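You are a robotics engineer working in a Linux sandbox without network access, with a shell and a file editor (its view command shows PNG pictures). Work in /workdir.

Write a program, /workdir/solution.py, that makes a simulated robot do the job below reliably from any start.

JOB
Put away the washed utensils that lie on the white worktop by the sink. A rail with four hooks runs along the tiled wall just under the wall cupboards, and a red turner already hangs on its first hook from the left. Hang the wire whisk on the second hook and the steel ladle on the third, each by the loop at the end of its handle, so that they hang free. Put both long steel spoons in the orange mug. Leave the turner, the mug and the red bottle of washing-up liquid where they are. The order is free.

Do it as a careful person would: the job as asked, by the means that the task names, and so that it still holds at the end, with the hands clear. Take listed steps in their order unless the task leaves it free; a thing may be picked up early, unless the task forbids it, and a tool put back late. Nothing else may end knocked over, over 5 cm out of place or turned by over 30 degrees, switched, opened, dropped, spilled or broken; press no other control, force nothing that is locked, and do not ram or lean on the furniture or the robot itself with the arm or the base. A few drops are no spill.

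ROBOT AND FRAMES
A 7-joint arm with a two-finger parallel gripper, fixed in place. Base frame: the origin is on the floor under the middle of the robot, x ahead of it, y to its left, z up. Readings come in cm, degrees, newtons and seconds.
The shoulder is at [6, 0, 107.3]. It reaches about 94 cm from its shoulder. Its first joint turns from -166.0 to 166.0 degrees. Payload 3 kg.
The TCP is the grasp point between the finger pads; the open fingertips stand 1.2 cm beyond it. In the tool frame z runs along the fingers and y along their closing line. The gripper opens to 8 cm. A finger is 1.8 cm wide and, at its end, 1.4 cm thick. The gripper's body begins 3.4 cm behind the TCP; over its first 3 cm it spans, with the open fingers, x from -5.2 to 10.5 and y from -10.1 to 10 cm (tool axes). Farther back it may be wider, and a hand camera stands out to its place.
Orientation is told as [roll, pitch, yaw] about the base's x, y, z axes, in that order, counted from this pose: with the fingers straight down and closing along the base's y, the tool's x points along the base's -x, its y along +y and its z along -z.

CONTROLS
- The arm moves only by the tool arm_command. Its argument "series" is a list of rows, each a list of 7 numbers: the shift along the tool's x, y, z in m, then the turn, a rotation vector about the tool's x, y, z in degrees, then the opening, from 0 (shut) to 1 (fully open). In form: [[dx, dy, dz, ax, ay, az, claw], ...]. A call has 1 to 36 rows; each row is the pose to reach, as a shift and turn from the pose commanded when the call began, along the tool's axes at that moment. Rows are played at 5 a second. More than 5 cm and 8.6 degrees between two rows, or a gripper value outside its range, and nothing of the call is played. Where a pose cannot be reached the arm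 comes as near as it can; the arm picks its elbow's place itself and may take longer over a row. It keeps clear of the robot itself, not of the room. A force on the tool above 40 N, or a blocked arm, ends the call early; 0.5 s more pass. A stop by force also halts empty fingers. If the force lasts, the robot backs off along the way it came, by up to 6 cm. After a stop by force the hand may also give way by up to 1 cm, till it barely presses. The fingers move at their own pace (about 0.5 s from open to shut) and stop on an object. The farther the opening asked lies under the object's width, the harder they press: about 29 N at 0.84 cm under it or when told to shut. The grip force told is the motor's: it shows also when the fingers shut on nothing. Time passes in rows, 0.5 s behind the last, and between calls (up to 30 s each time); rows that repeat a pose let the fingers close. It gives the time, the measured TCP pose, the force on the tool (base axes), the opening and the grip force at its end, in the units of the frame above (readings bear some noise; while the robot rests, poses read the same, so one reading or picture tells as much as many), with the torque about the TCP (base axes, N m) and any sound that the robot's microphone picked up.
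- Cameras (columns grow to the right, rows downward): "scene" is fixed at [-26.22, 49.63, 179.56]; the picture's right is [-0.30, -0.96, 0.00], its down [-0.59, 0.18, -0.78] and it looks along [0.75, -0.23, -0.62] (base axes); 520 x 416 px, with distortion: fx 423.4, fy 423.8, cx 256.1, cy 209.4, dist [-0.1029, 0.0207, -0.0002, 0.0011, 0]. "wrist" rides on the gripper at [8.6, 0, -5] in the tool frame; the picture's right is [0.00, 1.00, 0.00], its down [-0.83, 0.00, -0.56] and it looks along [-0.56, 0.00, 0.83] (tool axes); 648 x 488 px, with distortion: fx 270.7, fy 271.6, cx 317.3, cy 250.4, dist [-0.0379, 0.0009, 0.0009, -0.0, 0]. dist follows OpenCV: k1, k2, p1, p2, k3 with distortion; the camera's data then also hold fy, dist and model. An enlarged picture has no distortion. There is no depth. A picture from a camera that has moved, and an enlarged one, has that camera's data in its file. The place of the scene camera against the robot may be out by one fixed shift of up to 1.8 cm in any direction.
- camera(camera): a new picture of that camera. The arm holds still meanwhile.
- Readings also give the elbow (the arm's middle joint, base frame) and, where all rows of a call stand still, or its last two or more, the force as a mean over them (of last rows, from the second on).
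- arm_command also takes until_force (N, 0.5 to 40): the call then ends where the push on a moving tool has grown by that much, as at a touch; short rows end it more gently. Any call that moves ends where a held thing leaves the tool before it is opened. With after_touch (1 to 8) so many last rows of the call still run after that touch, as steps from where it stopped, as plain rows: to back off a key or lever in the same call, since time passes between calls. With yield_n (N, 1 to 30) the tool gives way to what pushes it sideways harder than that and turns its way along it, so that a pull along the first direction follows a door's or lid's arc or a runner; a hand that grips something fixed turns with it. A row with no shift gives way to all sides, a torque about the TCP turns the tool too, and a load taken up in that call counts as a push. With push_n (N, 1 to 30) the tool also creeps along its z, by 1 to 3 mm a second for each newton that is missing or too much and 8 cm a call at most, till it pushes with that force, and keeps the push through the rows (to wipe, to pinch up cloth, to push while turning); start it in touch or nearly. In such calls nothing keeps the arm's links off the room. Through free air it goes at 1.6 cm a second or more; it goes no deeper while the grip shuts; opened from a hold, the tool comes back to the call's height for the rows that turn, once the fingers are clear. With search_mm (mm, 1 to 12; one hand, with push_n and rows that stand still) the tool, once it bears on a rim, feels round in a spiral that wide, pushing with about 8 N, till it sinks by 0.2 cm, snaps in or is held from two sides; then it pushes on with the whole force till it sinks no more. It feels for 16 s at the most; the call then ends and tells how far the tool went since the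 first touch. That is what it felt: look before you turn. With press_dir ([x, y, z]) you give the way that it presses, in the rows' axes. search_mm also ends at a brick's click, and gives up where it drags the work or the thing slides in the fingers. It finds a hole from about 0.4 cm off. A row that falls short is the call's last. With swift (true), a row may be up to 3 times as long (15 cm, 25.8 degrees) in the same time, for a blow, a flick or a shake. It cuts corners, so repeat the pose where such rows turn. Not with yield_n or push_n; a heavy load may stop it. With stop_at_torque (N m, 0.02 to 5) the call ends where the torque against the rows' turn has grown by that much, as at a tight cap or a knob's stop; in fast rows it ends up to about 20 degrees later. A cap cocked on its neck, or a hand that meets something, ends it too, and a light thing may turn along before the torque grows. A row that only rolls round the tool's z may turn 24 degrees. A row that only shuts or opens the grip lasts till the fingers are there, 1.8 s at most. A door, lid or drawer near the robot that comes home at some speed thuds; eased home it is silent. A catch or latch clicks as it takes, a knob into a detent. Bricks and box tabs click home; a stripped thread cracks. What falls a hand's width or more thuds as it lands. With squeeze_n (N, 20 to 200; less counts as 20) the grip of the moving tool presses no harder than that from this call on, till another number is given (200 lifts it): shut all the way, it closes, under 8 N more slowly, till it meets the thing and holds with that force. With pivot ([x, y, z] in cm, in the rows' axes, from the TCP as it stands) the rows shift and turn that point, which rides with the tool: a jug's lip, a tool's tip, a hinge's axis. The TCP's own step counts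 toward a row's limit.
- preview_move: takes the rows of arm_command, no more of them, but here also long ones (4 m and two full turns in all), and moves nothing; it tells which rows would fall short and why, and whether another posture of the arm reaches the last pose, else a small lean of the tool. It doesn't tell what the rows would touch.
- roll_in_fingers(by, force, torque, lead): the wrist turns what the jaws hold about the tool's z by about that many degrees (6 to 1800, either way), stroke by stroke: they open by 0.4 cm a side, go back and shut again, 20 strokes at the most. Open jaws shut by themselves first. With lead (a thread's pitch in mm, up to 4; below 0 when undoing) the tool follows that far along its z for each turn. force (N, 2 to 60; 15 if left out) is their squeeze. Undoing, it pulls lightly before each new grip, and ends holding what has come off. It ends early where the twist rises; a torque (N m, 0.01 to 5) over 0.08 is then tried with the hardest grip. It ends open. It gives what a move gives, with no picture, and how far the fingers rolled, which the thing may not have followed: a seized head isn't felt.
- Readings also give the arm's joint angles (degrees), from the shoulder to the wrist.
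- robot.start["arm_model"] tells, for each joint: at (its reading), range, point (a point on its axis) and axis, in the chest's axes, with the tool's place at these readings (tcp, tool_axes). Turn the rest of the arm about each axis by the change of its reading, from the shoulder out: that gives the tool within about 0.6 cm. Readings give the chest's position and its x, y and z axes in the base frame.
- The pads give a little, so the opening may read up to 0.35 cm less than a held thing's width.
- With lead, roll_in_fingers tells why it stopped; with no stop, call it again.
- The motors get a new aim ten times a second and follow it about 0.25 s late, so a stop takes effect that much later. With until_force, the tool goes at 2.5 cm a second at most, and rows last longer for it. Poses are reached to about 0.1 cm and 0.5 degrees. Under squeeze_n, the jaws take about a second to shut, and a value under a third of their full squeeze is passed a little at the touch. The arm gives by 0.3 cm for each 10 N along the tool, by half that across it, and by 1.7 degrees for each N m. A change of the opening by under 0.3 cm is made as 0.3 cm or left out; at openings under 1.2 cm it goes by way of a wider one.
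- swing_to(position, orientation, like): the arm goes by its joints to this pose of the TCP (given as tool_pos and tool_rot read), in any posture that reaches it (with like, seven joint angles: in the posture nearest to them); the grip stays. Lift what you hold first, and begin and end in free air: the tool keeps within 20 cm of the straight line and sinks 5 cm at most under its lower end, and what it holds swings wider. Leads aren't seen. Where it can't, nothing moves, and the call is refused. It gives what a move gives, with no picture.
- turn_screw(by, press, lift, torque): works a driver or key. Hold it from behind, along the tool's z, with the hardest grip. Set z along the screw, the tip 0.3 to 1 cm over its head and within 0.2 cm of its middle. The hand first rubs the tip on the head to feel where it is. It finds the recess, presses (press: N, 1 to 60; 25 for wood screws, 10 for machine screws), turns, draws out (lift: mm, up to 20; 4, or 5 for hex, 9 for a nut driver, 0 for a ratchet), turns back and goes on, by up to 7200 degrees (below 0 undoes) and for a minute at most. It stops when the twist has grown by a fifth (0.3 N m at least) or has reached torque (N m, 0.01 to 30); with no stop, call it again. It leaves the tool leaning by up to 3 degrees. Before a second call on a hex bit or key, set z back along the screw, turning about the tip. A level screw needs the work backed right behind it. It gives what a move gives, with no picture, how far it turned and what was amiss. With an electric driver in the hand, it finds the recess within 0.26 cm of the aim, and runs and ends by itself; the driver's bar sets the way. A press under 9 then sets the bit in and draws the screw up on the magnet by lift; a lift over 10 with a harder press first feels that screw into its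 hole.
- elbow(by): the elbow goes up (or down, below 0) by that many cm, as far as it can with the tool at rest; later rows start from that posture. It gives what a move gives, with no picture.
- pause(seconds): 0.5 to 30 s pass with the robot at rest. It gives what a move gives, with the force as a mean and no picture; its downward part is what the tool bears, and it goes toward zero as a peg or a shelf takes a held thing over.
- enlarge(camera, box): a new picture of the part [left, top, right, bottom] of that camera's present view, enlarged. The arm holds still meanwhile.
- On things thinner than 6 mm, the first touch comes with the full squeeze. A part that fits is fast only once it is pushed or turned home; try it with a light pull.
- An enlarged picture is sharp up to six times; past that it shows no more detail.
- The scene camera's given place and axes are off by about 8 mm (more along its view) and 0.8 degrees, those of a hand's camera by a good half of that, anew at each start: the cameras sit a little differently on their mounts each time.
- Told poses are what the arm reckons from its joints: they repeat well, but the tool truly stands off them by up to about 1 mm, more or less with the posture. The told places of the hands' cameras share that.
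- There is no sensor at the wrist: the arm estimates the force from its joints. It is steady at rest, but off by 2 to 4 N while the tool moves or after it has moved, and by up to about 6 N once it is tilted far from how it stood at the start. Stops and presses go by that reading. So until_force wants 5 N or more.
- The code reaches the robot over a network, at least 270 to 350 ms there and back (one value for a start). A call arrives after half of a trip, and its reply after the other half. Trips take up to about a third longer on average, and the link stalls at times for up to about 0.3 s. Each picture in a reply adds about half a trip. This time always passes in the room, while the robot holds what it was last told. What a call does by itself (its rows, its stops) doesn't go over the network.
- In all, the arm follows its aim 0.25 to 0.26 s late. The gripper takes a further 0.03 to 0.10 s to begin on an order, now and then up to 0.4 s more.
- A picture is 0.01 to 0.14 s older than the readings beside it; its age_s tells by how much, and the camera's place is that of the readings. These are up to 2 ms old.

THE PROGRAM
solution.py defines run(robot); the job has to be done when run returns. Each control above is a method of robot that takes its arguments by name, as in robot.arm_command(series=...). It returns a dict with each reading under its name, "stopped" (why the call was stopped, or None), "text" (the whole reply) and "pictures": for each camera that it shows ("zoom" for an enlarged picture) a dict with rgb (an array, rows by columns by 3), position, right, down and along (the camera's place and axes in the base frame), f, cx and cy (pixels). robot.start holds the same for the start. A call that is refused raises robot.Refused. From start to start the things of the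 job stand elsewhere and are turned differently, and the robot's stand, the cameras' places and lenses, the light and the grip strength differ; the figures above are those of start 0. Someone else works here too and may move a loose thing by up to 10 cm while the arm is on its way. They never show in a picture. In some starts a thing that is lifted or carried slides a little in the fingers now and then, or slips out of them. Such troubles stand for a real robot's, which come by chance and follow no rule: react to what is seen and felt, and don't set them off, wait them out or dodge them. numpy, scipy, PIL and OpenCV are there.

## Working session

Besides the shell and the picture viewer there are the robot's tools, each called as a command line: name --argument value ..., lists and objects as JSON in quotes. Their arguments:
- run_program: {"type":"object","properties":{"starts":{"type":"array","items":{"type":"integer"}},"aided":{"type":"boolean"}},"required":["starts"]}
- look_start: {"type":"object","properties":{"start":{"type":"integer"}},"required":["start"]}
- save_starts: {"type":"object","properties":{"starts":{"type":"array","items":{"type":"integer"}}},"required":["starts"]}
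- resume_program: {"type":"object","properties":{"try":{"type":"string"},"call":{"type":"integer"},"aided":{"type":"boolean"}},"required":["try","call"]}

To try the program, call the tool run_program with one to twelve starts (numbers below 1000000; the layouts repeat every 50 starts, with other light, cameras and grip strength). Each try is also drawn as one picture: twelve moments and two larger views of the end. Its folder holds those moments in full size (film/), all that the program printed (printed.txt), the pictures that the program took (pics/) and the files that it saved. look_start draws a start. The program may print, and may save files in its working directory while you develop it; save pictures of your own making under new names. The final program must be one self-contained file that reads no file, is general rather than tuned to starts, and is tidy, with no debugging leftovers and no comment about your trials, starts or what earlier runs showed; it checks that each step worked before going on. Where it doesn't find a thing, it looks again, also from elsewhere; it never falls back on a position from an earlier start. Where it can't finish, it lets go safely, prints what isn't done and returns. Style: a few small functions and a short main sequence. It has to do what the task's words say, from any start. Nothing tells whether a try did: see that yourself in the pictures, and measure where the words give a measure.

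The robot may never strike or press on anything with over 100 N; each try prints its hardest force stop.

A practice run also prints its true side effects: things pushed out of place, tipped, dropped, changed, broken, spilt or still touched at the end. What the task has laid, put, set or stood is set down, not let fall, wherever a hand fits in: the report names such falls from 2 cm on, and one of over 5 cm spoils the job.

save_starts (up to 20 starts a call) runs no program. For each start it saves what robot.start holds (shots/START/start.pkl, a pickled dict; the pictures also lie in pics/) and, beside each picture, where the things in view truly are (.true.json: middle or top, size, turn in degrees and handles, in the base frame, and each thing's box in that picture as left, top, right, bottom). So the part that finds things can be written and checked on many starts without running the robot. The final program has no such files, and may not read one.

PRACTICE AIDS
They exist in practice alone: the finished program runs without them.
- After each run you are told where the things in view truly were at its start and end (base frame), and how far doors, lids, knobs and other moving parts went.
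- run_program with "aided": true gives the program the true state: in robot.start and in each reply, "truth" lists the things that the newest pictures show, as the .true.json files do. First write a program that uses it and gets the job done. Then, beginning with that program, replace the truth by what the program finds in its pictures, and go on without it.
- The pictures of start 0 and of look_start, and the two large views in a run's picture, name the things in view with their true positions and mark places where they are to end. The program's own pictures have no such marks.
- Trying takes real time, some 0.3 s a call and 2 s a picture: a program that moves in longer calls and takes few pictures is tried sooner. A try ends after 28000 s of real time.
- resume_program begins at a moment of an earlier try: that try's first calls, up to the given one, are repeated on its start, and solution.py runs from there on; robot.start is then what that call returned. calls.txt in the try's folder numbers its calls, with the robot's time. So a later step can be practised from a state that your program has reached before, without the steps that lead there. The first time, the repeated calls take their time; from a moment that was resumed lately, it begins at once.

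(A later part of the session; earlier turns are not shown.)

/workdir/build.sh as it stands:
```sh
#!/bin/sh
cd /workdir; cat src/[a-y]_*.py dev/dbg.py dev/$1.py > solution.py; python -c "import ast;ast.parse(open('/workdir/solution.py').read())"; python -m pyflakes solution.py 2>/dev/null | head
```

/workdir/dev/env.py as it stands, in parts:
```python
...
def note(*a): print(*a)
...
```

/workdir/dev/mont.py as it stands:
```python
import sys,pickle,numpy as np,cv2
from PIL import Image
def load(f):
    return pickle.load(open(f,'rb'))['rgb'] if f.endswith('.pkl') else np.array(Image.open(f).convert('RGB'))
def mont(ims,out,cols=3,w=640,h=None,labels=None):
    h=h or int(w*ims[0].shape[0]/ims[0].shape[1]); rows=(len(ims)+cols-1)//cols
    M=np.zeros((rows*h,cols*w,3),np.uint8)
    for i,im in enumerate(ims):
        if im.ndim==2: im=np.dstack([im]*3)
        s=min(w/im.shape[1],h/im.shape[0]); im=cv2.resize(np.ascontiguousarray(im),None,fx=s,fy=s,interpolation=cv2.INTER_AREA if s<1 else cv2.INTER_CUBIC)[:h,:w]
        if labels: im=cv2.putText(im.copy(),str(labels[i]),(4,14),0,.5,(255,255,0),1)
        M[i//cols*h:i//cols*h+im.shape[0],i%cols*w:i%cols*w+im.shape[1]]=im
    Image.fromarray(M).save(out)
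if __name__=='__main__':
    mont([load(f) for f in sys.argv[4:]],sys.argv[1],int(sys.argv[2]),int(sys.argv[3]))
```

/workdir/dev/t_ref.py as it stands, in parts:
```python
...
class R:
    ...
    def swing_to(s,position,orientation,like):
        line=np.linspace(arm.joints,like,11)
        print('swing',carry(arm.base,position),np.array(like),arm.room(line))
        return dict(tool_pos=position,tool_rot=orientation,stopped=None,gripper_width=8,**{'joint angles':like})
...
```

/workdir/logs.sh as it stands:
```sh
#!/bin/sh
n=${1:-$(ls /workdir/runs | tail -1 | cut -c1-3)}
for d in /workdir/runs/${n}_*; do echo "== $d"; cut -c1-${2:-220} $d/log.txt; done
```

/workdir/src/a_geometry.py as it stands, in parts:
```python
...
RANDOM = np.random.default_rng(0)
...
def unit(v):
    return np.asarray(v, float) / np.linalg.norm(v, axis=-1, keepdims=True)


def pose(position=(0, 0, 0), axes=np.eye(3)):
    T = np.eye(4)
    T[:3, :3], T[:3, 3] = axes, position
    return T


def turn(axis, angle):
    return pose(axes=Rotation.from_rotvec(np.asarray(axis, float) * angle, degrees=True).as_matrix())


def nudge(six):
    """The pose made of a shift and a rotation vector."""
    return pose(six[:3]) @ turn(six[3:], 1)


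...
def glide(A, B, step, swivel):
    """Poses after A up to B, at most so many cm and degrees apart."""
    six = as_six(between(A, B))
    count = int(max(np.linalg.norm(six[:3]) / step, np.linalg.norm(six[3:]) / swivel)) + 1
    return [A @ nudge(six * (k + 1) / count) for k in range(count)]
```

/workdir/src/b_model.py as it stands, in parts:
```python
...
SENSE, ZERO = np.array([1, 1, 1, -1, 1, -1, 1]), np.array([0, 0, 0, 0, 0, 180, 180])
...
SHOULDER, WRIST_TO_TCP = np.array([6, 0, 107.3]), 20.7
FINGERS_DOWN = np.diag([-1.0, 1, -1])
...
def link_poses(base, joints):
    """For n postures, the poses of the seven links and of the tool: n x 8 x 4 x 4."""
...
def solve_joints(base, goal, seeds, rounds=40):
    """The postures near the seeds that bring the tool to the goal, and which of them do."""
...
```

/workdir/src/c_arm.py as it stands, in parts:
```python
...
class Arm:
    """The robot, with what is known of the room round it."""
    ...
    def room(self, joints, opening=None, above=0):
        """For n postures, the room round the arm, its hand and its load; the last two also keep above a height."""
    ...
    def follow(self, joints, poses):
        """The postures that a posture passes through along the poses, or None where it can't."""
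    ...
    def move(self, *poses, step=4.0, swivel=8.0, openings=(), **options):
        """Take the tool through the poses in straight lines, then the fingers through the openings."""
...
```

resume_program --try "015_start16" --call 11

```text
start 16: the program ran to its end; ended at 195 s after 78 calls; force stops 0; side effects: none; picture: runs/018_start16/film.png
truly, at the start (base frame, cm): long spoon middle [48.6, 14.8, 91.2], turned -134.0 degrees; mug middle [59.7, -8.7, 95.6], turned -113.0 degrees; whisk middle [30.4, 40.3, 93.7], turned -135.0 degrees; ladle middle [38.2, 32.5, 95.4], turned -135.0 degrees; long spoon middle [46.3, 20.2, 91.2], turned -135.0 degrees
truly, at the end (base frame, cm): long spoon middle [48.6, 14.8, 91.2], turned -134.0 degrees; mug middle [59.7, -8.7, 95.6], turned -113.0 degrees; whisk middle [30.4, 40.3, 93.7], turned -135.0 degrees; ladle middle [38.2, 32.5, 95.4], turned -135.0 degrees; long spoon middle [46.3, 20.2, 91.2], turned -135.0 degrees
```

```bash
cd /workdir && ./logs.sh 018 | sed 's/\. / /g; s/  */ /g; s/None//'
```

```text
== /workdir/runs/018_start16
[53/5] span 100 dt 3.9 [ -36 18 -109 100 -19 64 7.] off [ 1 -0 -0 0 -0 0 -0.] 
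[57/8] long span 61 dt 3.6 [ -3 43 -95 96 -63 51 -54.] off [-22 -31 45 -1 -33 27 5.] 
[59/10] again span 45 dt 2.1 [ -3 43 -95 96 -63 51 -54.] off [ -2 -17 15 -1 -18 14 4.] 
[62/13] span 62 dt 3.4 [ -36 18 -109 100 -19 64 7.] off [ 0 -0 0 0 -0 0 0.] 
[64/15] piece span 15 dt 1.4 [ -27 24 -106 99 -30 61 -8.] off [-0 0 0 -0 0 0 -0.] 
[65/16] piece span 15 dt 1.4 [ -19 30 -102 98 -41 57 -23.] off [ 0 1 -0 0 1 -0 -0.] 
[67/18] piece span 15 dt 2.3 [-11 36 -98 97 -52 54 -38.] off [-0 0 -0 -0 1 -0 -0.] 
[69/20] piece span 15 dt 1.8 [ -3 43 -95 96 -63 51 -54.] off [ -2 -17 14 -1 -18 14 4.] 
[71/21] span 15 dt 1.7 [ -1 29 -84 109 -66 70 -45.] off [-0 -0 0 -0 -0 0 0.] 
[74/25] span 47 dt 3.2 [-14 -15 -57 112 -89 69 2.] off [-1 0 1 -0 0 -0 -0.] 
[76/26] span 12 dt 1.5 [-23 -11 -69 122 -80 60 13.] off [-1 0 0 0 0 -0 -0.] 
[77/28] span 28 dt 1.9 [-28 17 -65 108 -95 83 -3.] off [-0 -0 0 -0 0 -0 -0.] 
[79/30] span 23 dt 1.9 [-51 4 -59 111 -77 87 -16.] off [ 1 -0 -0 0 -0 0 0.] 
[81/31] span 28 dt 1.8 [-31 12 -32 103 -74 93 5.] off [ 1 0 -1 -0 0 -0 -0.] 
[83/33] span 27 dt 1.9 [-51 7 -9 75 -54 87 25.] off [ 2 0 -2 0 0 -0 0.] 
[84/35] span 13 dt 1.5 [-54 -6 -6 69 -48 101 14.] off [ 6 -0 -5 -0 -1 0 0.] 
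[86/36] span 15 dt 1.5 [-55 5 1 69 -53 116 8.] off [ 9 0 -10 0 1 -1 -0.] 
[88/37] span 14 dt 1.5 [-56 16 0 74 -38 128 15.] off [-1 -0 1 0 -0 0 0.] 
[89/39] span 25 dt 1.8 [-72 -5 12 87 -59 122 40.] off [ 3 0 -3 -0 -0 0 -0.] 
[92/41] span 58 dt 2.5 [-61 4 -28 90 -56 73 98.] off [-2 -0 2 0 -0 0 0.] 
[93/43] span 15 dt 1.4 [-78 12 -12 93 -62 64 103.] off [ 3 0 -3 -0 1 -0 -0.] 
[95/44] span 13 dt 1.6 [-78 -0 -8 80 -64 75 103.] off [ 9 -0 -9 0 -0 0 0.] 
[96/46] span 13 dt 1.5 [-57 8 -4 69 -77 62 114.] off [ 3 0 -3 -0 1 0 0.] 
[99/48] span 15 dt 2.3 [-67 18 -11 63 -62 71 113.] off [ 3 0 -4 0 2 -1 -1.] 
[101/49] span 12 dt 2.3 [-53 6 -9 72 -51 64 116.] off [-1 0 1 -0 0 -0 0.] 
[103/51] span 30 dt 1.9 [-70 -2 -13 74 -74 59 86.] off [ 8 -0 -8 -0 -0 0 -0.] 
[105/53] span 29 dt 1.9 [-41 -24 -9 94 -46 80 81.] off [-0 -0 0 1 -0 -0 0.] 
[106/54] span 13 dt 1.4 [-48 -16 -6 82 -49 66 81.] off [ 1 0 -1 -1 -0 1 -0.] 
[108/56] span 12 dt 2.2 [-59 -10 -12 72 -44 63 76.] off [ 2 -0 -1 0 -0 0 0.] 
[110/58] span 15 dt 1.5 [-65 -8 -16 87 -32 53 78.] off [ 6 -0 -5 -0 -1 1 1.] 
[111/59] span 12 dt 1.4 [-54 -19 -27 93 -21 48 71.] off [-0 0 0 0 0 0 -0.] 
[114/61] span 42 dt 2.3 [-94 23 12 80 -25 87 93.] off [ 3 -0 -4 0 1 -0 -1.] 
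[116/63] span 37 dt 2.1 [-96 -3 -25 103 -0 50 116.] off [-3 -0 3 -0 0 0 -0.] 
[118/65] span 21 dt 1.9 [-88 -1 -2 103 -1 36 95.] off [ 9 0 -9 -0 -1 0 1.] 
[121/68] span 54 dt 3.4 [-119 45 37 48 -38 53 116.] off [ 2 -1 -4 0 4 -1 -1.] 
[122/70] span 13 dt 1.4 [-127 32 33 58 -43 39 116.] off [ 1 -0 -1 -1 1 1 -1.] 
[124/71] span 12 dt 1.4 [-118 38 22 45 -39 46 116.] off [-2 1 5 -1 -4 1 1.] 
[125/73] span 13 dt 1.5 [-120 48 32 37 -30 46 116.] off [-1 -0 1 1 -1 -0 1.] 
[128/75] span 29 dt 2.5 [-121 29 21 43 -53 16 113.] off [ 3 -1 -5 0 5 -1 -1.] 
[129/77] span 15 dt 1.5 [-115 23 23 43 -33 24 116.] off [-0 -0 0 0 -0 -0 1.] 
[131/79] span 11 dt 1.5 [-121 23 26 50 -44 17 116.] off [ 1 -0 -2 1 2 -1 -1.] 
[133/81] span 24 dt 2.5 [-98 9 34 55 -34 40 95.] off [ 2 -0 -2 0 1 -0 -1.] 
[136/84] span 14 dt 2.3 [-107 -3 20 56 -43 49 80.] off [ 4 0 -3 -0 -1 0 0.] 
[137/85] span 26 dt 1.7 [-105 -19 8 39 -57 75 76.] off [-1 -0 0 0 2 -1 -0.] 
[140/88] span 25 dt 2.5 [-113 -13 18 49 -80 79 90.] off [ 2 -0 -1 0 -1 0 0.] 
[141/89] span 13 dt 1.7 [-109 -24 4 44 -68 78 102.] off [ 3 0 -0 -0 -2 1 0.] 
[144/91] span 47 dt 2.3 [-111 7 2 68 -92 126 74.] off [ 0 0 -0 -0 -0 0 -0.] 
[146/93] span 23 dt 1.8 [-98 17 12 79 -87 103 84.] off [ 2 0 -3 -0 1 -1 -0.] 
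[147/95] span 15 dt 1.3 [-110 8 6 76 -98 101 87.] off [ 9 -0 -10 -0 2 -1 -0.] 
[147/95] refused [ -91.58 22.8 -23.76 87.06 -104.66 124.21 102.19] it found no way there; nothing moved
[149/97] span 14 dt 2.1 [-88 -6 -13 68 -89 100 86.] off [ 1 -0 -1 -0 0 0 -0.] 
[150/99] span 11 dt 1.6 [-96 1 -25 60 -80 99 97.] off [ 0 -0 -0 0 0 0 0.] 
[152/100] span 29 dt 1.9 [-115 22 -2 35 -109 86 92.] off [ 3 0 -6 -0 3 -1 0.] 
[154/102] span 18 dt 1.6 [-102 5 -4 52 -116 70 105.] off [ 3 0 -3 -0 0 0 0.] 
[155/104] span 12 dt 1.4 [-100 -5 -19 59 -105 82 106.] off [-4 -0 3 0 0 -0 0.] 
[158/106] span 15 dt 2.3 [-89 -7 -6 45 -98 79 106.] off [-1 0 1 -0 0 0 0.] 
[160/108] span 14 dt 2.3 [-89 7 1 57 -85 88 94.] off [ 6 -0 -7 0 1 -1 -0.] 
[162/110] span 11 dt 2.2 [-80 -0 -9 48 -76 98 83.] off [-2 0 2 -0 -0 0 -0.] 
[164/113] span 14 dt 2.3 [-81 -3 1 46 -69 100 98.] off [ 5 -0 -5 0 -1 0 0.] 
[166/115] span 29 dt 2.0 [-47 -8 -22 64 -83 104 106.] off [-1 -0 1 -0 0 -0 0.] 
[168/116] span 15 dt 1.5 [-41 2 -27 53 -68 116 100.] off [-5 -0 6 1 -1 0 0.] 
[170/118] span 12 dt 1.6 [-59 14 -13 45 -75 119 96.] off [ 8 0 -12 1 4 -2 -0.] 
[170/118] refused [ -22.25 25.08 -59.76 58.81 -128.81 70.61 55.44] it found no way there; nothing moved
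[172/120] span 29 dt 2.3 [-80 40 -40 33 -78 144 87.] off [ 2 -0 -4 2 3 -1 1.] 
[174/122] span 29 dt 1.9 [ -82 27 -16 33 -100 152 101.] off [ 3 0 -8 0 5 -1 1.] 
[176/124] span 15 dt 2.2 [-87 25 -25 48 -84 154 92.] off [-0 -0 1 1 -0 0 0.] 
[176/124] refused [-76.43 40.34 -49.98 41.17 -94.49 157 101.88] it found no way there; nothing moved
[176/124] refused [-88.61 39.57 -39.02 44.53 -89.07 151.37 103.78] it found no way there; nothing moved
[178/126] span 11 dt 2.2 [-90 36 -22 46 -92 157 97.] off [-1 -0 3 -0 -2 1 0.] 
[180/127] span 25 dt 1.7 [-113 14 5 40 -74 157 81.] off [ 4 0 -7 -1 2 -1 -1.] 
[182/129] span 14 dt 2.2 [-123 4 7 33 -70 147 88.] off [ 10 1 -13 -2 2 -0 -1.] 
[184/131] span 19 dt 1.5 [-110 -7 -9 33 -50 157 102.] off [-2 0 1 -0 0 -0 -0.] 
[186/133] span 30 dt 2.1 [-112 14 -37 43 -34 146 116.] off [ 0 0 -1 -0 1 0 0.] 
[187/134] span 12 dt 1.4 [-121 26 -27 44 -27 145 116.] off [ 1 2 -3 -1 1 0 -1.] 
[189/136] span 29 dt 2.1 [-103 12 -59 52 -31 157 116.] off [ 2 1 -3 0 1 -0 -1.] 
[191/138] span 26 dt 1.8 [-97 -2 -36 77 -9 157 116.] off [ 14 0 -13 -0 -0 0 0.] 
[193/140] span 12 dt 2.2 [-83 10 -53 87 -9 145 115.] off [-2 -0 2 -0 0 0 0.] 
[195/142] span 21 dt 1.7 [-98 11 -30 68 -10 150 116.] off [ 2 0 -3 0 0 -0 -0.] 
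```

```bash
cd /workdir/dev && cat > t_sw.py <<'E'
from env import *
S=[]
with open('../runs/018_start16/sw.pkl','rb') as f:
    while True:
        try: S.append(pickle.load(f))
        except EOFError: break
def feat(q):
    Lk=link_poses(np.eye(4),q)[0]; T=Lk[7]
    return 'elbow %s wrist %s tcp %s rpy %s z %s'%(Lk[3,:3,3].round(),Lk[5,:3,3].round(),T[:3,3].round(),Rotation.from_matrix(T[:3,:3]@FINGERS_DOWN).as_euler('xyz',degrees=True).round(),T[:3,2])
for q in ([-91.58,22.8,-23.76,87.06,-104.66,124.21,102.19],[-22.25,25.08,-59.76,58.81,-128.81,70.61,55.44],[-76.43,40.34,-49.98,41.17,-94.49,157,101.88],[-88.61,39.57,-39.02,44.53,-89.07,151.37,103.78]): print('REF',feat(np.array(q)))
for k,(q,g,r,t) in enumerate(S):
    a=link_poses(np.eye(4),np.array([g,r])); e=np.linalg.norm(a[0,3,:3,3]-a[1,3,:3,3])
    if e>1.5 or k%5==0 or k in (6,45,46,47,57,58,59,60,61): print('%d e%.1f tcp%.1f'%(k,e,np.linalg.norm(a[0,7,:3,3]-a[1,7,:3,3])),feat(g))
E
python t_sw.py | sed 's/\. / /g; s/  */ /g'
```

```text
REF elbow [ 2 -19 134.] wrist [-14 -55 129.] tcp [-32 -44 139.] rpy [163 -59 -37.] z [-0.48 0.72 0.49]
REF elbow [ 19 -13 134.] wrist [ 32 -45 152.] tcp [ 28 -57 171.] rpy [-163 -22 -12.] z [-0.41 -0.21 0.89]
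REF elbow [ 6 -25 128.] wrist [ -1 -59 146.] tcp [ -8 -38 151.] rpy [ 86 -39 3.] z [-0 1 -0.06]
REF elbow [ 1 -25 128.] wrist [-11 -59 143.] tcp [-19 -39 147.] rpy [ 91 -50 0.] z [-0.01 1 0.01]
0 e0.2 tcp0.1 elbow [ 7 -10 138.] wrist [-24 -34 143.] tcp [-42 -35 130.] rpy [ -35 -21 -138.] z [-0.61 0.23 -0.76]
1 e14.0 tcp0.1 elbow [ 26 -9 131.] wrist [ 25 -48 136.] tcp [ 11 -66 139.] rpy [-114 62 -81.] z [-0.85 -0.49 0.19]
2 e7.5 tcp0.1 elbow [ 26 -9 131.] wrist [ 25 -48 136.] tcp [ 11 -66 139.] rpy [-114 62 -81.] z [-0.85 -0.49 0.19]
5 e0.3 tcp0.2 elbow [ 17 -12 136.] wrist [ -1 -47 142.] tcp [-21 -55 137.] rpy [-72 12 -86.] z [-0.96 -0.01 -0.3 ]
6 e0.2 tcp0.1 elbow [ 22 -12 133.] wrist [ 12 -49 140.] tcp [ -6 -63 139.] rpy [-87 37 -74.] z [-0.97 -0.24 -0.04]
7 e7.5 tcp0.1 elbow [ 26 -9 131.] wrist [ 25 -48 136.] tcp [ 11 -66 139.] rpy [-114 62 -81.] z [-0.85 -0.49 0.19]
10 e0.2 tcp0.1 elbow [ 0 -6 139.] wrist [ 1 -44 128.] tcp [-11 -58 116.] rpy [-59 3 -65.] z [-0.79 -0.34 -0.51]
15 e0.2 tcp0.1 elbow [ 8 -5 140.] wrist [ 23 -31 164.] tcp [ 15 -49 153.] rpy [-39 -28 -79.] z [-0.55 -0.48 -0.68]
20 e0.3 tcp0.0 elbow [ 8 -15 136.] wrist [ 8 -54 135.] tcp [ -5 -69 124.] rpy [ 18 -59 -179.] z [-0.81 -0.33 -0.49]
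25 e0.2 tcp0.1 elbow [ 7 -7 139.] wrist [ 10 -41 159.] tcp [ -0 -61 161.] rpy [ 79 -70 142.] z [-0.75 -0.66 -0.07]
30 e0.0 tcp0.0 elbow [ 1 0 140.] wrist [ 5 -35 157.] tcp [ 6 -57 153.] rpy [ 52 -27 -163.] z [-0.04 -0.84 -0.55]
35 e0.2 tcp0.2 elbow [ -4 -21 130.] wrist [-12 -58 141.] tcp [-19 -79 137.] rpy [ 59 -4 154.] z [-0.4 -0.76 -0.51]
40 e0.2 tcp0.1 elbow [ -1 -18 133.] wrist [ -8 -51 153.] tcp [-11 -72 162.] rpy [ 94 -6 160.] z [-0.33 -0.94 0.08]
45 e0.3 tcp0.1 elbow [ 8 5 140.] wrist [ 8 -1 178.] tcp [-11 -7 189.] rpy [95 -7 99.] z [-0.98 -0.16 0.09]
46 e0.1 tcp0.0 elbow [ 2 -11 138.] wrist [ -9 -44 156.] tcp [-28 -32 155.] rpy [-23 -82 149.] z [-0.58 0.81 -0.13]
47 e0.3 tcp0.1 elbow [ 5 -17 135.] wrist [ 7 -56 139.] tcp [-14 -61 136.] rpy [ -72 -75 -118.] z [-0.98 0.17 -0.08]
50 e0.1 tcp0.1 elbow [ 2 -8 139.] wrist [-13 -33 164.] tcp [-35 -28 164.] rpy [ 69 -53 74.] z [-0.81 0.54 -0.22]
55 e0.2 tcp0.2 elbow [ 6 -12 138.] wrist [ 7 -43 162.] tcp [-13 -53 164.] rpy [ 82 -59 103.] z [-0.99 -0.11 -0.07]
57 e0.1 tcp0.1 elbow [ 7 -6 139.] wrist [ 11 -26 173.] tcp [ -8 -39 171.] rpy [ 64 -33 124.] z [-0.88 -0.3 -0.37]
58 e0.1 tcp0.2 elbow [ 6 -4 140.] wrist [ 14 -30 168.] tcp [ -5 -42 167.] rpy [ 68 -39 117.] z [-0.93 -0.22 -0.28]
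59 e0.2 tcp0.1 elbow [ 10 -8 139.] wrist [ 20 -33 168.] tcp [ 2 -44 160.] rpy [ 45 -43 135.] z [-0.84 -0.16 -0.52]
60 e0.5 tcp0.0 elbow [ 12 -14 136.] wrist [ 23 -40 163.] tcp [ 3 -49 158.] rpy [ 49 -52 125.] z [-0.91 -0.01 -0.41]
61 e0.7 tcp0.1 elbow [ 5 -26 128.] wrist [ 2 -58 149.] tcp [-14 -42 149.] rpy [ 65 -66 46.] z [-0.39 0.9 -0.17]
65 e0.3 tcp0.1 elbow [ 1 -14 136.] wrist [ -8 -39 165.] tcp [-20 -25 152.] rpy [-10 -50 113.] z [-0.13 0.76 -0.64]
70 e0.2 tcp0.1 elbow [ -3 -9 137.] wrist [-29 -23 164.] tcp [-27 -9 146.] rpy [ -6 -44 57.] z [ 0.47 0.51 -0.72]
```

```bash
cd /workdir && cat > dev/ex0.py <<'E'
def run(robot):
    arm=Arm(robot)
    K=np.linalg.inv(pose((47,75.3,0))@turn(Z,45)); arm.base=K
    def go(goal):
        T=link_poses(np.eye(4),goal)[0,7]; a=Rotation.from_matrix(T[:3,:3]@FINGERS_DOWN).as_euler('xyz',degrees=True)
        try: arm.reading=robot.swing_to(position=T[:3,3].tolist(),orientation=a.tolist(),like=list(map(float,goal))); arm.told=T
        except robot.Refused as e: note('refused',goal); return False
        return True
    ok=lambda line: arm.room(line).min()>6 and link_poses(K,line)[:,3:,0,3].max()<-75 and link_poses(K,line)[:,7,2,3].min()>115
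    starts=[[-70,20,36,85,138,41,110],[-100,19,57,94,140,45,100],[-110,52,103,93,136,11,67],[-70,30,10,70,0,40,0],[-60,32,13,75,104,81,96],[-50,35,-40,70,-60,30,-100]]
    for q0 in starts:
        q0=np.array(q0,float)
        for rep in range(7):
            for f in (.5,1) if rep else (.2,.4,.6,.8,1):
                go(arm.joints+(q0-arm.joints)*f)
            q=arm.joints
            if rep==0:
                arm.move(openings=[8]*10); pickle.dump((q,[arm.aim],arm.joints,'still'),open('mv.pkl','ab')); note('still',q.round(),(arm.joints-q).round()); continue
            for _ in range(200):
                G=arm.aim@nudge(RANDOM.normal(0,(4,4,4,20,20,20))*(1 if rep>2 else .3)); P=glide(arm.aim,G,1,4); path=arm.follow(q,P)
                if path is not None and ok(path): break
            else: note('none'); continue
            try: arm.move(G,step=1,swivel=4); tag=''
            except Failed as e: tag=str(e)
            pickle.dump((q,P,arm.joints,tag),open('mv.pkl','ab'))
            note(len(P),'pred',(path[-1]-q).round(),'off',(arm.joints-path[-1]).round(),tag)
E
./build.sh ex0
```

```text
(no output)
```

resume_program --try "018_start16" --call 13

```text
start 16: the program ran to its end; ended at 298 s after 126 calls; force stops 0; side effects: none; picture: runs/019_start16/film.png
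truly, at the start (base frame, cm): long spoon middle [48.6, 14.8, 91.2], turned -134.0 degrees; mug middle [59.7, -8.7, 95.6], turned -113.0 degrees; whisk middle [30.4, 40.3, 93.7], turned -135.0 degrees; ladle middle [38.2, 32.5, 95.4], turned -135.0 degrees; long spoon middle [46.3, 20.2, 91.2], turned -135.0 degrees
truly, at the end (base frame, cm): long spoon middle [48.6, 14.8, 91.2], turned -134.0 degrees; mug middle [59.7, -8.7, 95.6], turned -113.0 degrees; whisk middle [30.4, 40.3, 93.7], turned -135.0 degrees; ladle middle [38.2, 32.5, 95.4], turned -135.0 degrees; long spoon middle [46.3, 20.2, 91.2], turned -135.0 degrees
truly, parts that move: purifier half cup key slides from 0 (shut) to 2 (open) mm: -0 at the start, -0 to -0 on the way, -0 at the end; purifier full cup key slides from 0 (shut) to 2 (open) mm: -0 at the start, -0 to -0 on the way, -0 at the end; hot water unlock key slides from 0 (shut) to 2 (open) mm: -0 at the start, -0 to -0 on the way, -0 at the end; purifier temperature dial turns from 0 (shut) to 120 (open) degrees: -0 at the start, -0 to -0 on the way, -0 at the end
```

```bash
cd /workdir && ./logs.sh | sed 's/\. / /g; s/  */ /g; s/None//'
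```

```text
== /workdir/runs/019_start16
[72/22] still [-69 20 34 85 138 41 111.] [ 0 0 0 -0 0 -0 0.]
[74/25] none
[77/29] none
[80/35] none
[85/43] none
[90/51] none
[95/59] none
[107/72] still [-100 19 58 94 140 45 100.] [ 0 0 0 0 0 0 -0.]
[112/76] 5 pred [-13 10 20 -3 -35 -8 16.] off [ 6 -8 -13 1 7 7 3.] 
[116/81] 3 pred [-4 -7 1 4 -1 1 2.] off [ 0 -0 -0 -0 -0 -0 0.] 
[121/85] 9 pred [ -2 -13 -0 7 -10 6 -11.] off [ 1 -0 -1 -0 -0 -0 0.] 
[126/91] 7 pred [ -1 -13 -2 9 19 -4 -27.] off [ 1 -0 -1 0 -0 0 0.] 
[132/96] 7 pred [-27 3 30 1 -16 -23 16.] off [ 0 -3 -2 1 0 2 3.] 
[137/102] 8 pred [ -9 -10 1 9 18 3 2.] off [ 1 -0 -1 0 0 0 0.] 
[147/111] still [-116 34 96 98 132 24 89.] [0 0 0 0 0 0 0.]
[149/114] none
[152/118] none
[156/123] none
[161/130] none
[165/136] none
[170/143] none
[184/157] still [-72 30 12 70 -1 40 1.] [-0 -0 0 0 0 -0 -0.]
[188/161] 3 pred [ 5 -6 -6 12 -9 -9 10.] off [-0 -0 0 0 0 -0 -0.] 
[193/166] 5 pred [ 6 -4 -9 6 -7 -3 24.] off [ 0 -0 -0 -0 0 0 -0.] 
[199/172] 12 pred [ -6 0 4 14 16 -48 11.] off [ 1 -0 -1 -0 1 0 -0.] 
[205/179] 9 pred [ 11 -0 -11 3 -26 1 -0.] off [ 0 -0 -1 0 1 -1 -0.] 
[211/186] 11 pred [ 0 20 13 -26 -3 -10 -40.] off [ 0 -0 -1 0 1 0 -0.] 
[217/193] 9 pred [ -8 15 16 3 3 -40 -22.] off [-0 0 0 -0 0 0 -0.] 
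[229/204] still [-62 32 16 75 103 80 96.] [ 0 0 0 0 0 0 -0.]
[231/207] none
[234/210] none
[237/216] none
[242/222] none
[246/228] none
[251/235] none
[266/249] still [ -50 35 -40 70 -61 30 -100.] [0 0 0 0 0 0 0.]
[270/253] 3 pred [-2 5 2 -9 7 15 -8.] off [-0 0 0 -0 0 0 -0.] 
[275/257] 4 pred [ -0 -4 -1 7 -3 -13 9.] off [ 0 -0 -0 0 -0 -0 0.] 
[280/262] 7 pred [-11 6 13 -23 28 29 -20.] off [-0 0 0 -1 0 0 -0.] 
[286/268] 10 pred [-14 7 19 -25 38 34 -21.] off [-0 0 0 -0 -0 0 -0.] 
[292/274] 8 pred [ -5 14 2 -22 15 38 -5.] off [-0 -0 0 -0 0 0 -0.] 
[297/280] 7 pred [10 6 -4 1 2 25 21.] off [-0 0 0 -0 -0 0 -0.] 
```

```bash
cd /workdir/dev && cat > t_sw2.py <<'E'
from env import *
S=[]
with open('../runs/018_start16/sw.pkl','rb') as f:
    while True:
        try: S.append(pickle.load(f))
        except EOFError: break
bad=np.array([[-91.58,22.8,-23.76,87.06,-104.66,124.21,102.19],[-22.25,25.08,-59.76,58.81,-128.81,70.61,55.44],[-76.43,40.34,-49.98,41.17,-94.49,157,101.88],[-88.61,39.57,-39.02,44.53,-89.07,151.37,103.78],S[1][1],[-110,52,103,93,136,11,67]])
good=np.array([r for q,g,r,t in S]+[[-116,34,96,98,132,24,89],[-69,20,34,85,138,41,111],[-100,19,58,94,140,45,100],[-62,32,16,75,103,80,96]])
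def F(Q):
    Lk=link_poses(np.eye(4),Q); e=Lk[:,3,:3,3]-SHOULDER; out={}
    for n,k in (('w',5),('t',7),('f',6)):
        d=unit(Lk[:,k,:3,3]-SHOULDER); p=e-d*(e*d).sum(1,keepdims=True); up=unit(Z-d*d[:,2:])
        out['h'+n]=(p*up).sum(1); out['sw'+n]=np.degrees(np.arccos((unit(p)*up).sum(1))); out['dz'+n]=Lk[:,k,2,3]-Lk[:,3,2,3]
    for k in range(2,8):
        for a in range(3): out[f'ax{k}{a}']=Lk[:,k,2,a]
        out[f'z{k}']=Lk[:,k,2,3]
    return out
A,B=F(good),F(bad)
for n in A: print(n,'good',np.sort(A[n])[[0,1,2,-3,-2,-1]],'bad',B[n])
E
python t_sw2.py
```

```text
hw good [-0.36  1.48  1.81 23.28 23.77 25.76] bad [17.64  8.62  3.61  4.88 12.73  8.42]
sww good [ 0.    0.15  0.17 45.03 52.16 94.  ] bad [ 9.62 28.92 36.24 27.55 50.75 64.35]
dzw good [-10.68  -8.58  -7.58  38.12  38.88  38.93] bad [-4.04 18.3  18.23 15.14  5.43 10.71]
ht good [-0.15  0.02  1.91 27.71 28.68 30.35] bad [14.69  6.54 -3.15  0.08 16.68 13.67]
swt good [ 0.09  0.2   1.02 77.89 89.9  90.92] bad [ 32.6   49.48 110.73  89.52  49.57  56.65]
dzt good [-23.37 -21.12 -14.37  46.71  49.06  49.38] bad [ 5.87 36.6  22.59 19.14  7.78  9.29]
hf good [ 1.52  1.6   2.04 25.47 26.1  27.61] bad [18.85 10.99  2.08  4.3  14.74 12.28]
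swf good [ 0.25  0.43  0.75 55.54 65.13 65.86] bad [13.56 24.17 69.09 52.15 46.08 56.27]
dzf good [-12.81 -12.52 -11.1   42.6   47.21  47.21] bad [-4.35 18.23 23.79 18.98  3.86  2.47]
ax20 good [-0.62 -0.58 -0.56  0.33  0.4   0.41] bad [-0.35 -0.21 -0.42 -0.49  0.05  0.18]
ax21 good [-0.59 -0.5  -0.48  0.37  0.41  0.56] bad [-0.16 -0.37 -0.5  -0.4  -0.68  0.77]
ax22 good [0.67 0.72 0.77 1.   1.   1.  ] bad [0.92 0.91 0.76 0.77 0.74 0.62]
z2 good [128.44 130.18 131.68 138.9  138.9  138.9 ] bad [136.43 135.92 131.39 131.66 130.55 126.75]
ax30 good [-1.   -1.   -0.99 -0.44 -0.34 -0.33] bad [-0.94 -0.89 -0.82 -0.89 -0.74 -0.62]
ax31 good [-0.46 -0.41 -0.39  0.9   0.94  0.94] bad [-0.31  0.29  0.3   0.2  -0.02  0.14]
ax32 good [-0.56 -0.41 -0.37  0.48  0.5   0.59] bad [ 0.16  0.37  0.5   0.4   0.68 -0.77]
z3 good [123.34 125.4  127.49 139.82 139.87 139.93] bad [133.5  134.16 127.95 127.58 131.   128.22]
ax40 good [-0.98 -0.98 -0.98  0.84  0.89  0.97] bad [0.39 0.84 0.56 0.39 0.26 0.98]
ax41 good [-1.   -0.99 -0.99  0.39  0.5   0.89] bad [-0.87 -0.46 -0.77 -0.9  -0.97 -0.12]
ax42 good [-0.46 -0.41 -0.39  0.9   0.94  0.94] bad [-0.31  0.29  0.3   0.2  -0.02  0.14]
z4 good [127.28 127.86 128.13 177.75 178.45 178.69] bad [129.46 152.46 146.19 142.72 136.42 138.93]
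ax50 good [-0.91 -0.82 -0.8   0.93  0.94  0.95] bad [-0.04 -0.01  0.63  0.44 -0.18 -0.94]
ax51 good [-0.53 -0.46 -0.4   0.88  0.92  0.94] bad [-0.49 -0.89  0.06 -0.01 -0.19 -0.33]
ax52 good [-0.89 -0.5  -0.39  0.99  0.99  1.  ] bad [0.87 0.46 0.77 0.9  0.97 0.12]
z5 good [127.28 127.86 128.13 177.75 178.45 178.69] bad [129.46 152.46 146.19 142.72 136.42 138.93]
ax60 good [-0.99 -0.99 -0.96  0.88  0.88  0.91] bad [-0.86 -0.37 -0.63 -0.77  0.88  0.26]
ax61 good [-0.95 -0.94 -0.93  0.99  0.99  0.99] bad [ 0.15 -0.27  0.78  0.64 -0.43 -0.91]
ax62 good [-0.94 -0.92 -0.88  0.4   0.46  0.53] bad [ 0.49  0.89 -0.06  0.01  0.19  0.33]
z6 good [123.91 124.37 124.98 182.47 186.74 187.02] bad [129.15 152.39 151.74 146.56 134.86 130.68]
ax70 good [-0.99 -0.99 -0.96  0.88  0.88  0.91] bad [-0.86 -0.37 -0.63 -0.77  0.88  0.26]
ax71 good [-0.95 -0.94 -0.93  0.99  0.99  0.99] bad [ 0.15 -0.27  0.78  0.64 -0.43 -0.91]
ax72 good [-0.94 -0.92 -0.88  0.4   0.46  0.53] bad [ 0.49  0.89 -0.06  0.01  0.19  0.33]
z7 good [112.08 115.56 122.83 186.37 188.59 189.19] bad [139.38 170.76 150.54 146.71 138.77 137.51]
```

```bash
cd /workdir && cat > dev/ex0.py <<'E'
def run(robot):
    arm=Arm(robot)
    def go(goal,tag=''):
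        T=link_poses(np.eye(4),goal)[0,7]; a=Rotation.from_matrix(T[:3,:3]@FINGERS_DOWN).as_euler('xyz',degrees=True)
        try: arm.reading=robot.swing_to(position=T[:3,3].tolist(),orientation=a.tolist(),like=list(map(float,goal))); arm.told=T
        except robot.Refused as e: note(tag,'refused',goal.round()); return False
        if tag: note(tag,goal.round(),'off',(arm.joints-goal).round())
        return True
    def glideto(q):
        n=int(np.abs(q-arm.joints).max()/40)+1
        for k in range(n): go(arm.joints+(q-arm.joints)/(n-k))
    def null(q,d):
        Lk=link_poses(np.eye(4),q)[0]; ax=Lk[:7,:3,2]*SENSE[:,None]; J=np.c_[np.cross(ax,Lk[7,:3,3]-Lk[:7,:3,3])/30,ax]
        n=np.linalg.svd(J.T)[2][-1]; n*=np.sign(n@d)
        return solve_joints(np.eye(4),Lk[7],q+14*n)[0][0],n
    for q,d in (([-15,25.7,-80.3,94.3,-80.6,64.3,-49.5],[0,1,-1,0,1,-1,0]),([-116,34,96,98,132,24,89],[0,1,0,0,0,-1,-1]),([-70,25,40,90,-20,70,0],[-1,1,1,0,0,0,0])):
        q=np.array(q,float); d=np.array(d,float); glideto(q)
        for k in range(7):
            q,d=null(q,d); go(q,'null')
    glideto(np.array([-110,8,6,76,-98,101,87.])); a=arm.joints; b=np.array([-91.58,22.8,-23.76,87.06,-104.66,124.21,102.19])
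    for f in np.arange(.2,1.5,.2): go(a+(b-a)*f,'ref1')
    glideto(np.array([-87,25,-25,48,-84,154,92.])); a=arm.joints; b=np.array([-76.43,40.34,-49.98,41.17,-94.49,157,101.88])
    for f in np.arange(.2,1.5,.2): go(a+(b-a)*f,'ref3')
E
./build.sh ex0
```

```text
(no output)
```

resume_program --try "018_start16" --call 13

```text
start 16: the program ran to its end; ended at 135 s after 51 calls; force stops 0; side effects: none; picture: runs/020_start16/film.png
truly, at the start (base frame, cm): long spoon middle [48.6, 14.8, 91.2], turned -134.0 degrees; mug middle [59.7, -8.7, 95.6], turned -113.0 degrees; whisk middle [30.4, 40.3, 93.7], turned -135.0 degrees; ladle middle [38.2, 32.5, 95.4], turned -135.0 degrees; long spoon middle [46.3, 20.2, 91.2], turned -135.0 degrees
truly, at the end (base frame, cm): long spoon middle [48.6, 14.8, 91.2], turned -134.0 degrees; mug middle [59.7, -8.7, 95.6], turned -113.0 degrees; whisk middle [30.4, 40.3, 93.7], turned -135.0 degrees; second utensil rail hook top [47.0, 75.3, 142.5], turned -45.0 degrees; ladle middle [38.2, 32.5, 95.4], turned -135.0 degrees; third utensil rail hook top [54.1, 68.2, 142.5], turned -45.0 degrees; long spoon middle [46.3, 20.2, 91.2], turned -135.0 degrees
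truly, parts that move: hot water unlock key slides from 0 (shut) to 2 (open) mm: -0 at the start, -0 to -0 on the way, -0 at the end; purifier full cup key slides from 0 (shut) to 2 (open) mm: -0 at the start, -0 to -0 on the way, -0 at the end; purifier half cup key slides from 0 (shut) to 2 (open) mm: -0 at the start, -0 to -0 on the way, -0 at the end; purifier temperature dial turns from 0 (shut) to 120 (open) degrees: -0 at the start, -0 to -0 on the way, -0 at the end
```

```bash
cd /workdir && ./logs.sh | sed 's/\. / /g; s/  */ /g; s/None//'
```

```text
== /workdir/runs/020_start16
[61/10] null [-13 33 -87 95 -73 58 -51.] off [ 0 -0 0 0 -0 0 0.]
[62/11] null [-13 40 -93 95 -65 52 -53.] off [-0 -8 6 -1 -8 6 2.]
[63/13] null [-14 47 -98 96 -57 47 -56.] off [ 1 -15 11 -1 -17 12 5.]
[64/14] null [ -15 54 -102 97 -47 42 -60.] off [ 2 -22 15 -2 -26 17 9.]
[65/15] null [ -17 61 -105 98 -37 38 -65.] off [ 4 -29 18 -3 -36 21 14.]
[67/16] null [ -18 67 -108 99 -27 35 -71.] off [ 5 -36 22 -4 -48 24 20.]
[68/17] null [ -20 72 -110 100 -17 33 -77.] off [ 7 -41 24 -5 -58 26 26.]
[81/30] null [-114 42 99 96 132 18 81.] off [ -3 -12 -5 3 0 8 12.]
[82/31] null [-111 50 102 94 134 13 71.] off [ -6 -19 -8 4 -2 13 20.]
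[83/32] null [-108 56 105 92 137 9 61.] off [ -8 -24 -10 6 -5 16 29.]
[84/34] null [-106 62 107 90 142 6 50.] off [-10 -28 -11 8 -10 19 39.]
[85/35] null [-104 66 108 88 149 3 39.] off [-11 -31 -12 10 -17 20 49.]
[86/36] null [-103 69 109 86 156 2 28.] off [-13 -33 -12 11 -24 21 59.]
[87/37] null [-102 70 109 86 160 1 23.] off [-13 -33 -12 12 -28 21 63.]
[97/46] null [-77 28 50 90 -26 72 3.] off [ 3 -1 -4 0 3 -1 -2.]
[98/47] null [-83 33 59 89 -32 74 7.] off [ 3 -2 -5 0 4 -1 -2.]
[100/48] null [-87 38 67 89 -39 77 10.] off [ 2 -3 -4 0 3 -2 -2.]
[101/50] null [-91 44 75 88 -46 81 14.] off [ 1 -3 -3 0 4 -2 -2.]
[102/51] null [-92 51 82 87 -54 85 17.] off [ 1 -3 -3 0 4 -2 -2.]
[104/52] null [-93 58 89 86 -62 91 19.] off [ 0 -4 -3 0 4 -3 -2.]
[105/53] null [-92 66 95 86 -69 97 22.] off [-0 -4 -4 0 5 -3 -1.]
[115/62] ref1 [-108 11 2 78 -100 106 90.] off [ 2 0 -2 -0 1 -0 -0.]
[116/64] ref1 [-104 14 -5 81 -101 110 93.] off [-2 -0 2 0 -1 0 0.]
[117/65] ref1 [-100 17 -11 83 -102 115 96.] off [-1 -0 1 0 -0 0 -0.]
[119/66] ref1 [ -96 20 -17 85 -103 120 99.] off [-1 -0 1 0 -1 0 -0.]
[120/67] ref1 [ -92 23 -24 87 -105 124 102.] off [-4 -1 6 0 -2 1 -1.]
[121/68] ref1 [ -88 26 -30 89 -106 129 105.] off [-2 -1 3 0 -1 1 -0.]
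[123/70] ref1 [ -84 29 -36 91 -107 133 108.] off [ 2 1 -3 -0 1 -1 0.]
[128/74] ref3 [-83 28 -33 47 -85 154 94.] off [-1 -0 2 -0 -1 0 -0.]
[129/76] ref3 [-81 31 -37 46 -87 155 96.] off [-2 -1 4 0 -3 1 0.]
[130/77] ref3 [-80 34 -42 44 -90 155 98.] off [ 1 -0 -1 0 1 -0 0.]
[131/78] ref3 [-78 37 -46 43 -92 156 100.] off [ 0 -0 1 0 -0 0 0.]
[132/79] ref3 [-76 40 -50 41 -94 157 102.] off [-1 -0 2 -1 -2 1 -0.]
[134/80] ref3 [-75 43 -54 40 -97 158 104.] off [-1 -1 4 -1 -3 1 -0.]
[135/81] ref3 [-73 46 -58 38 -99 159 106.] off [-1 -1 5 -0 -5 1 -1.]
```

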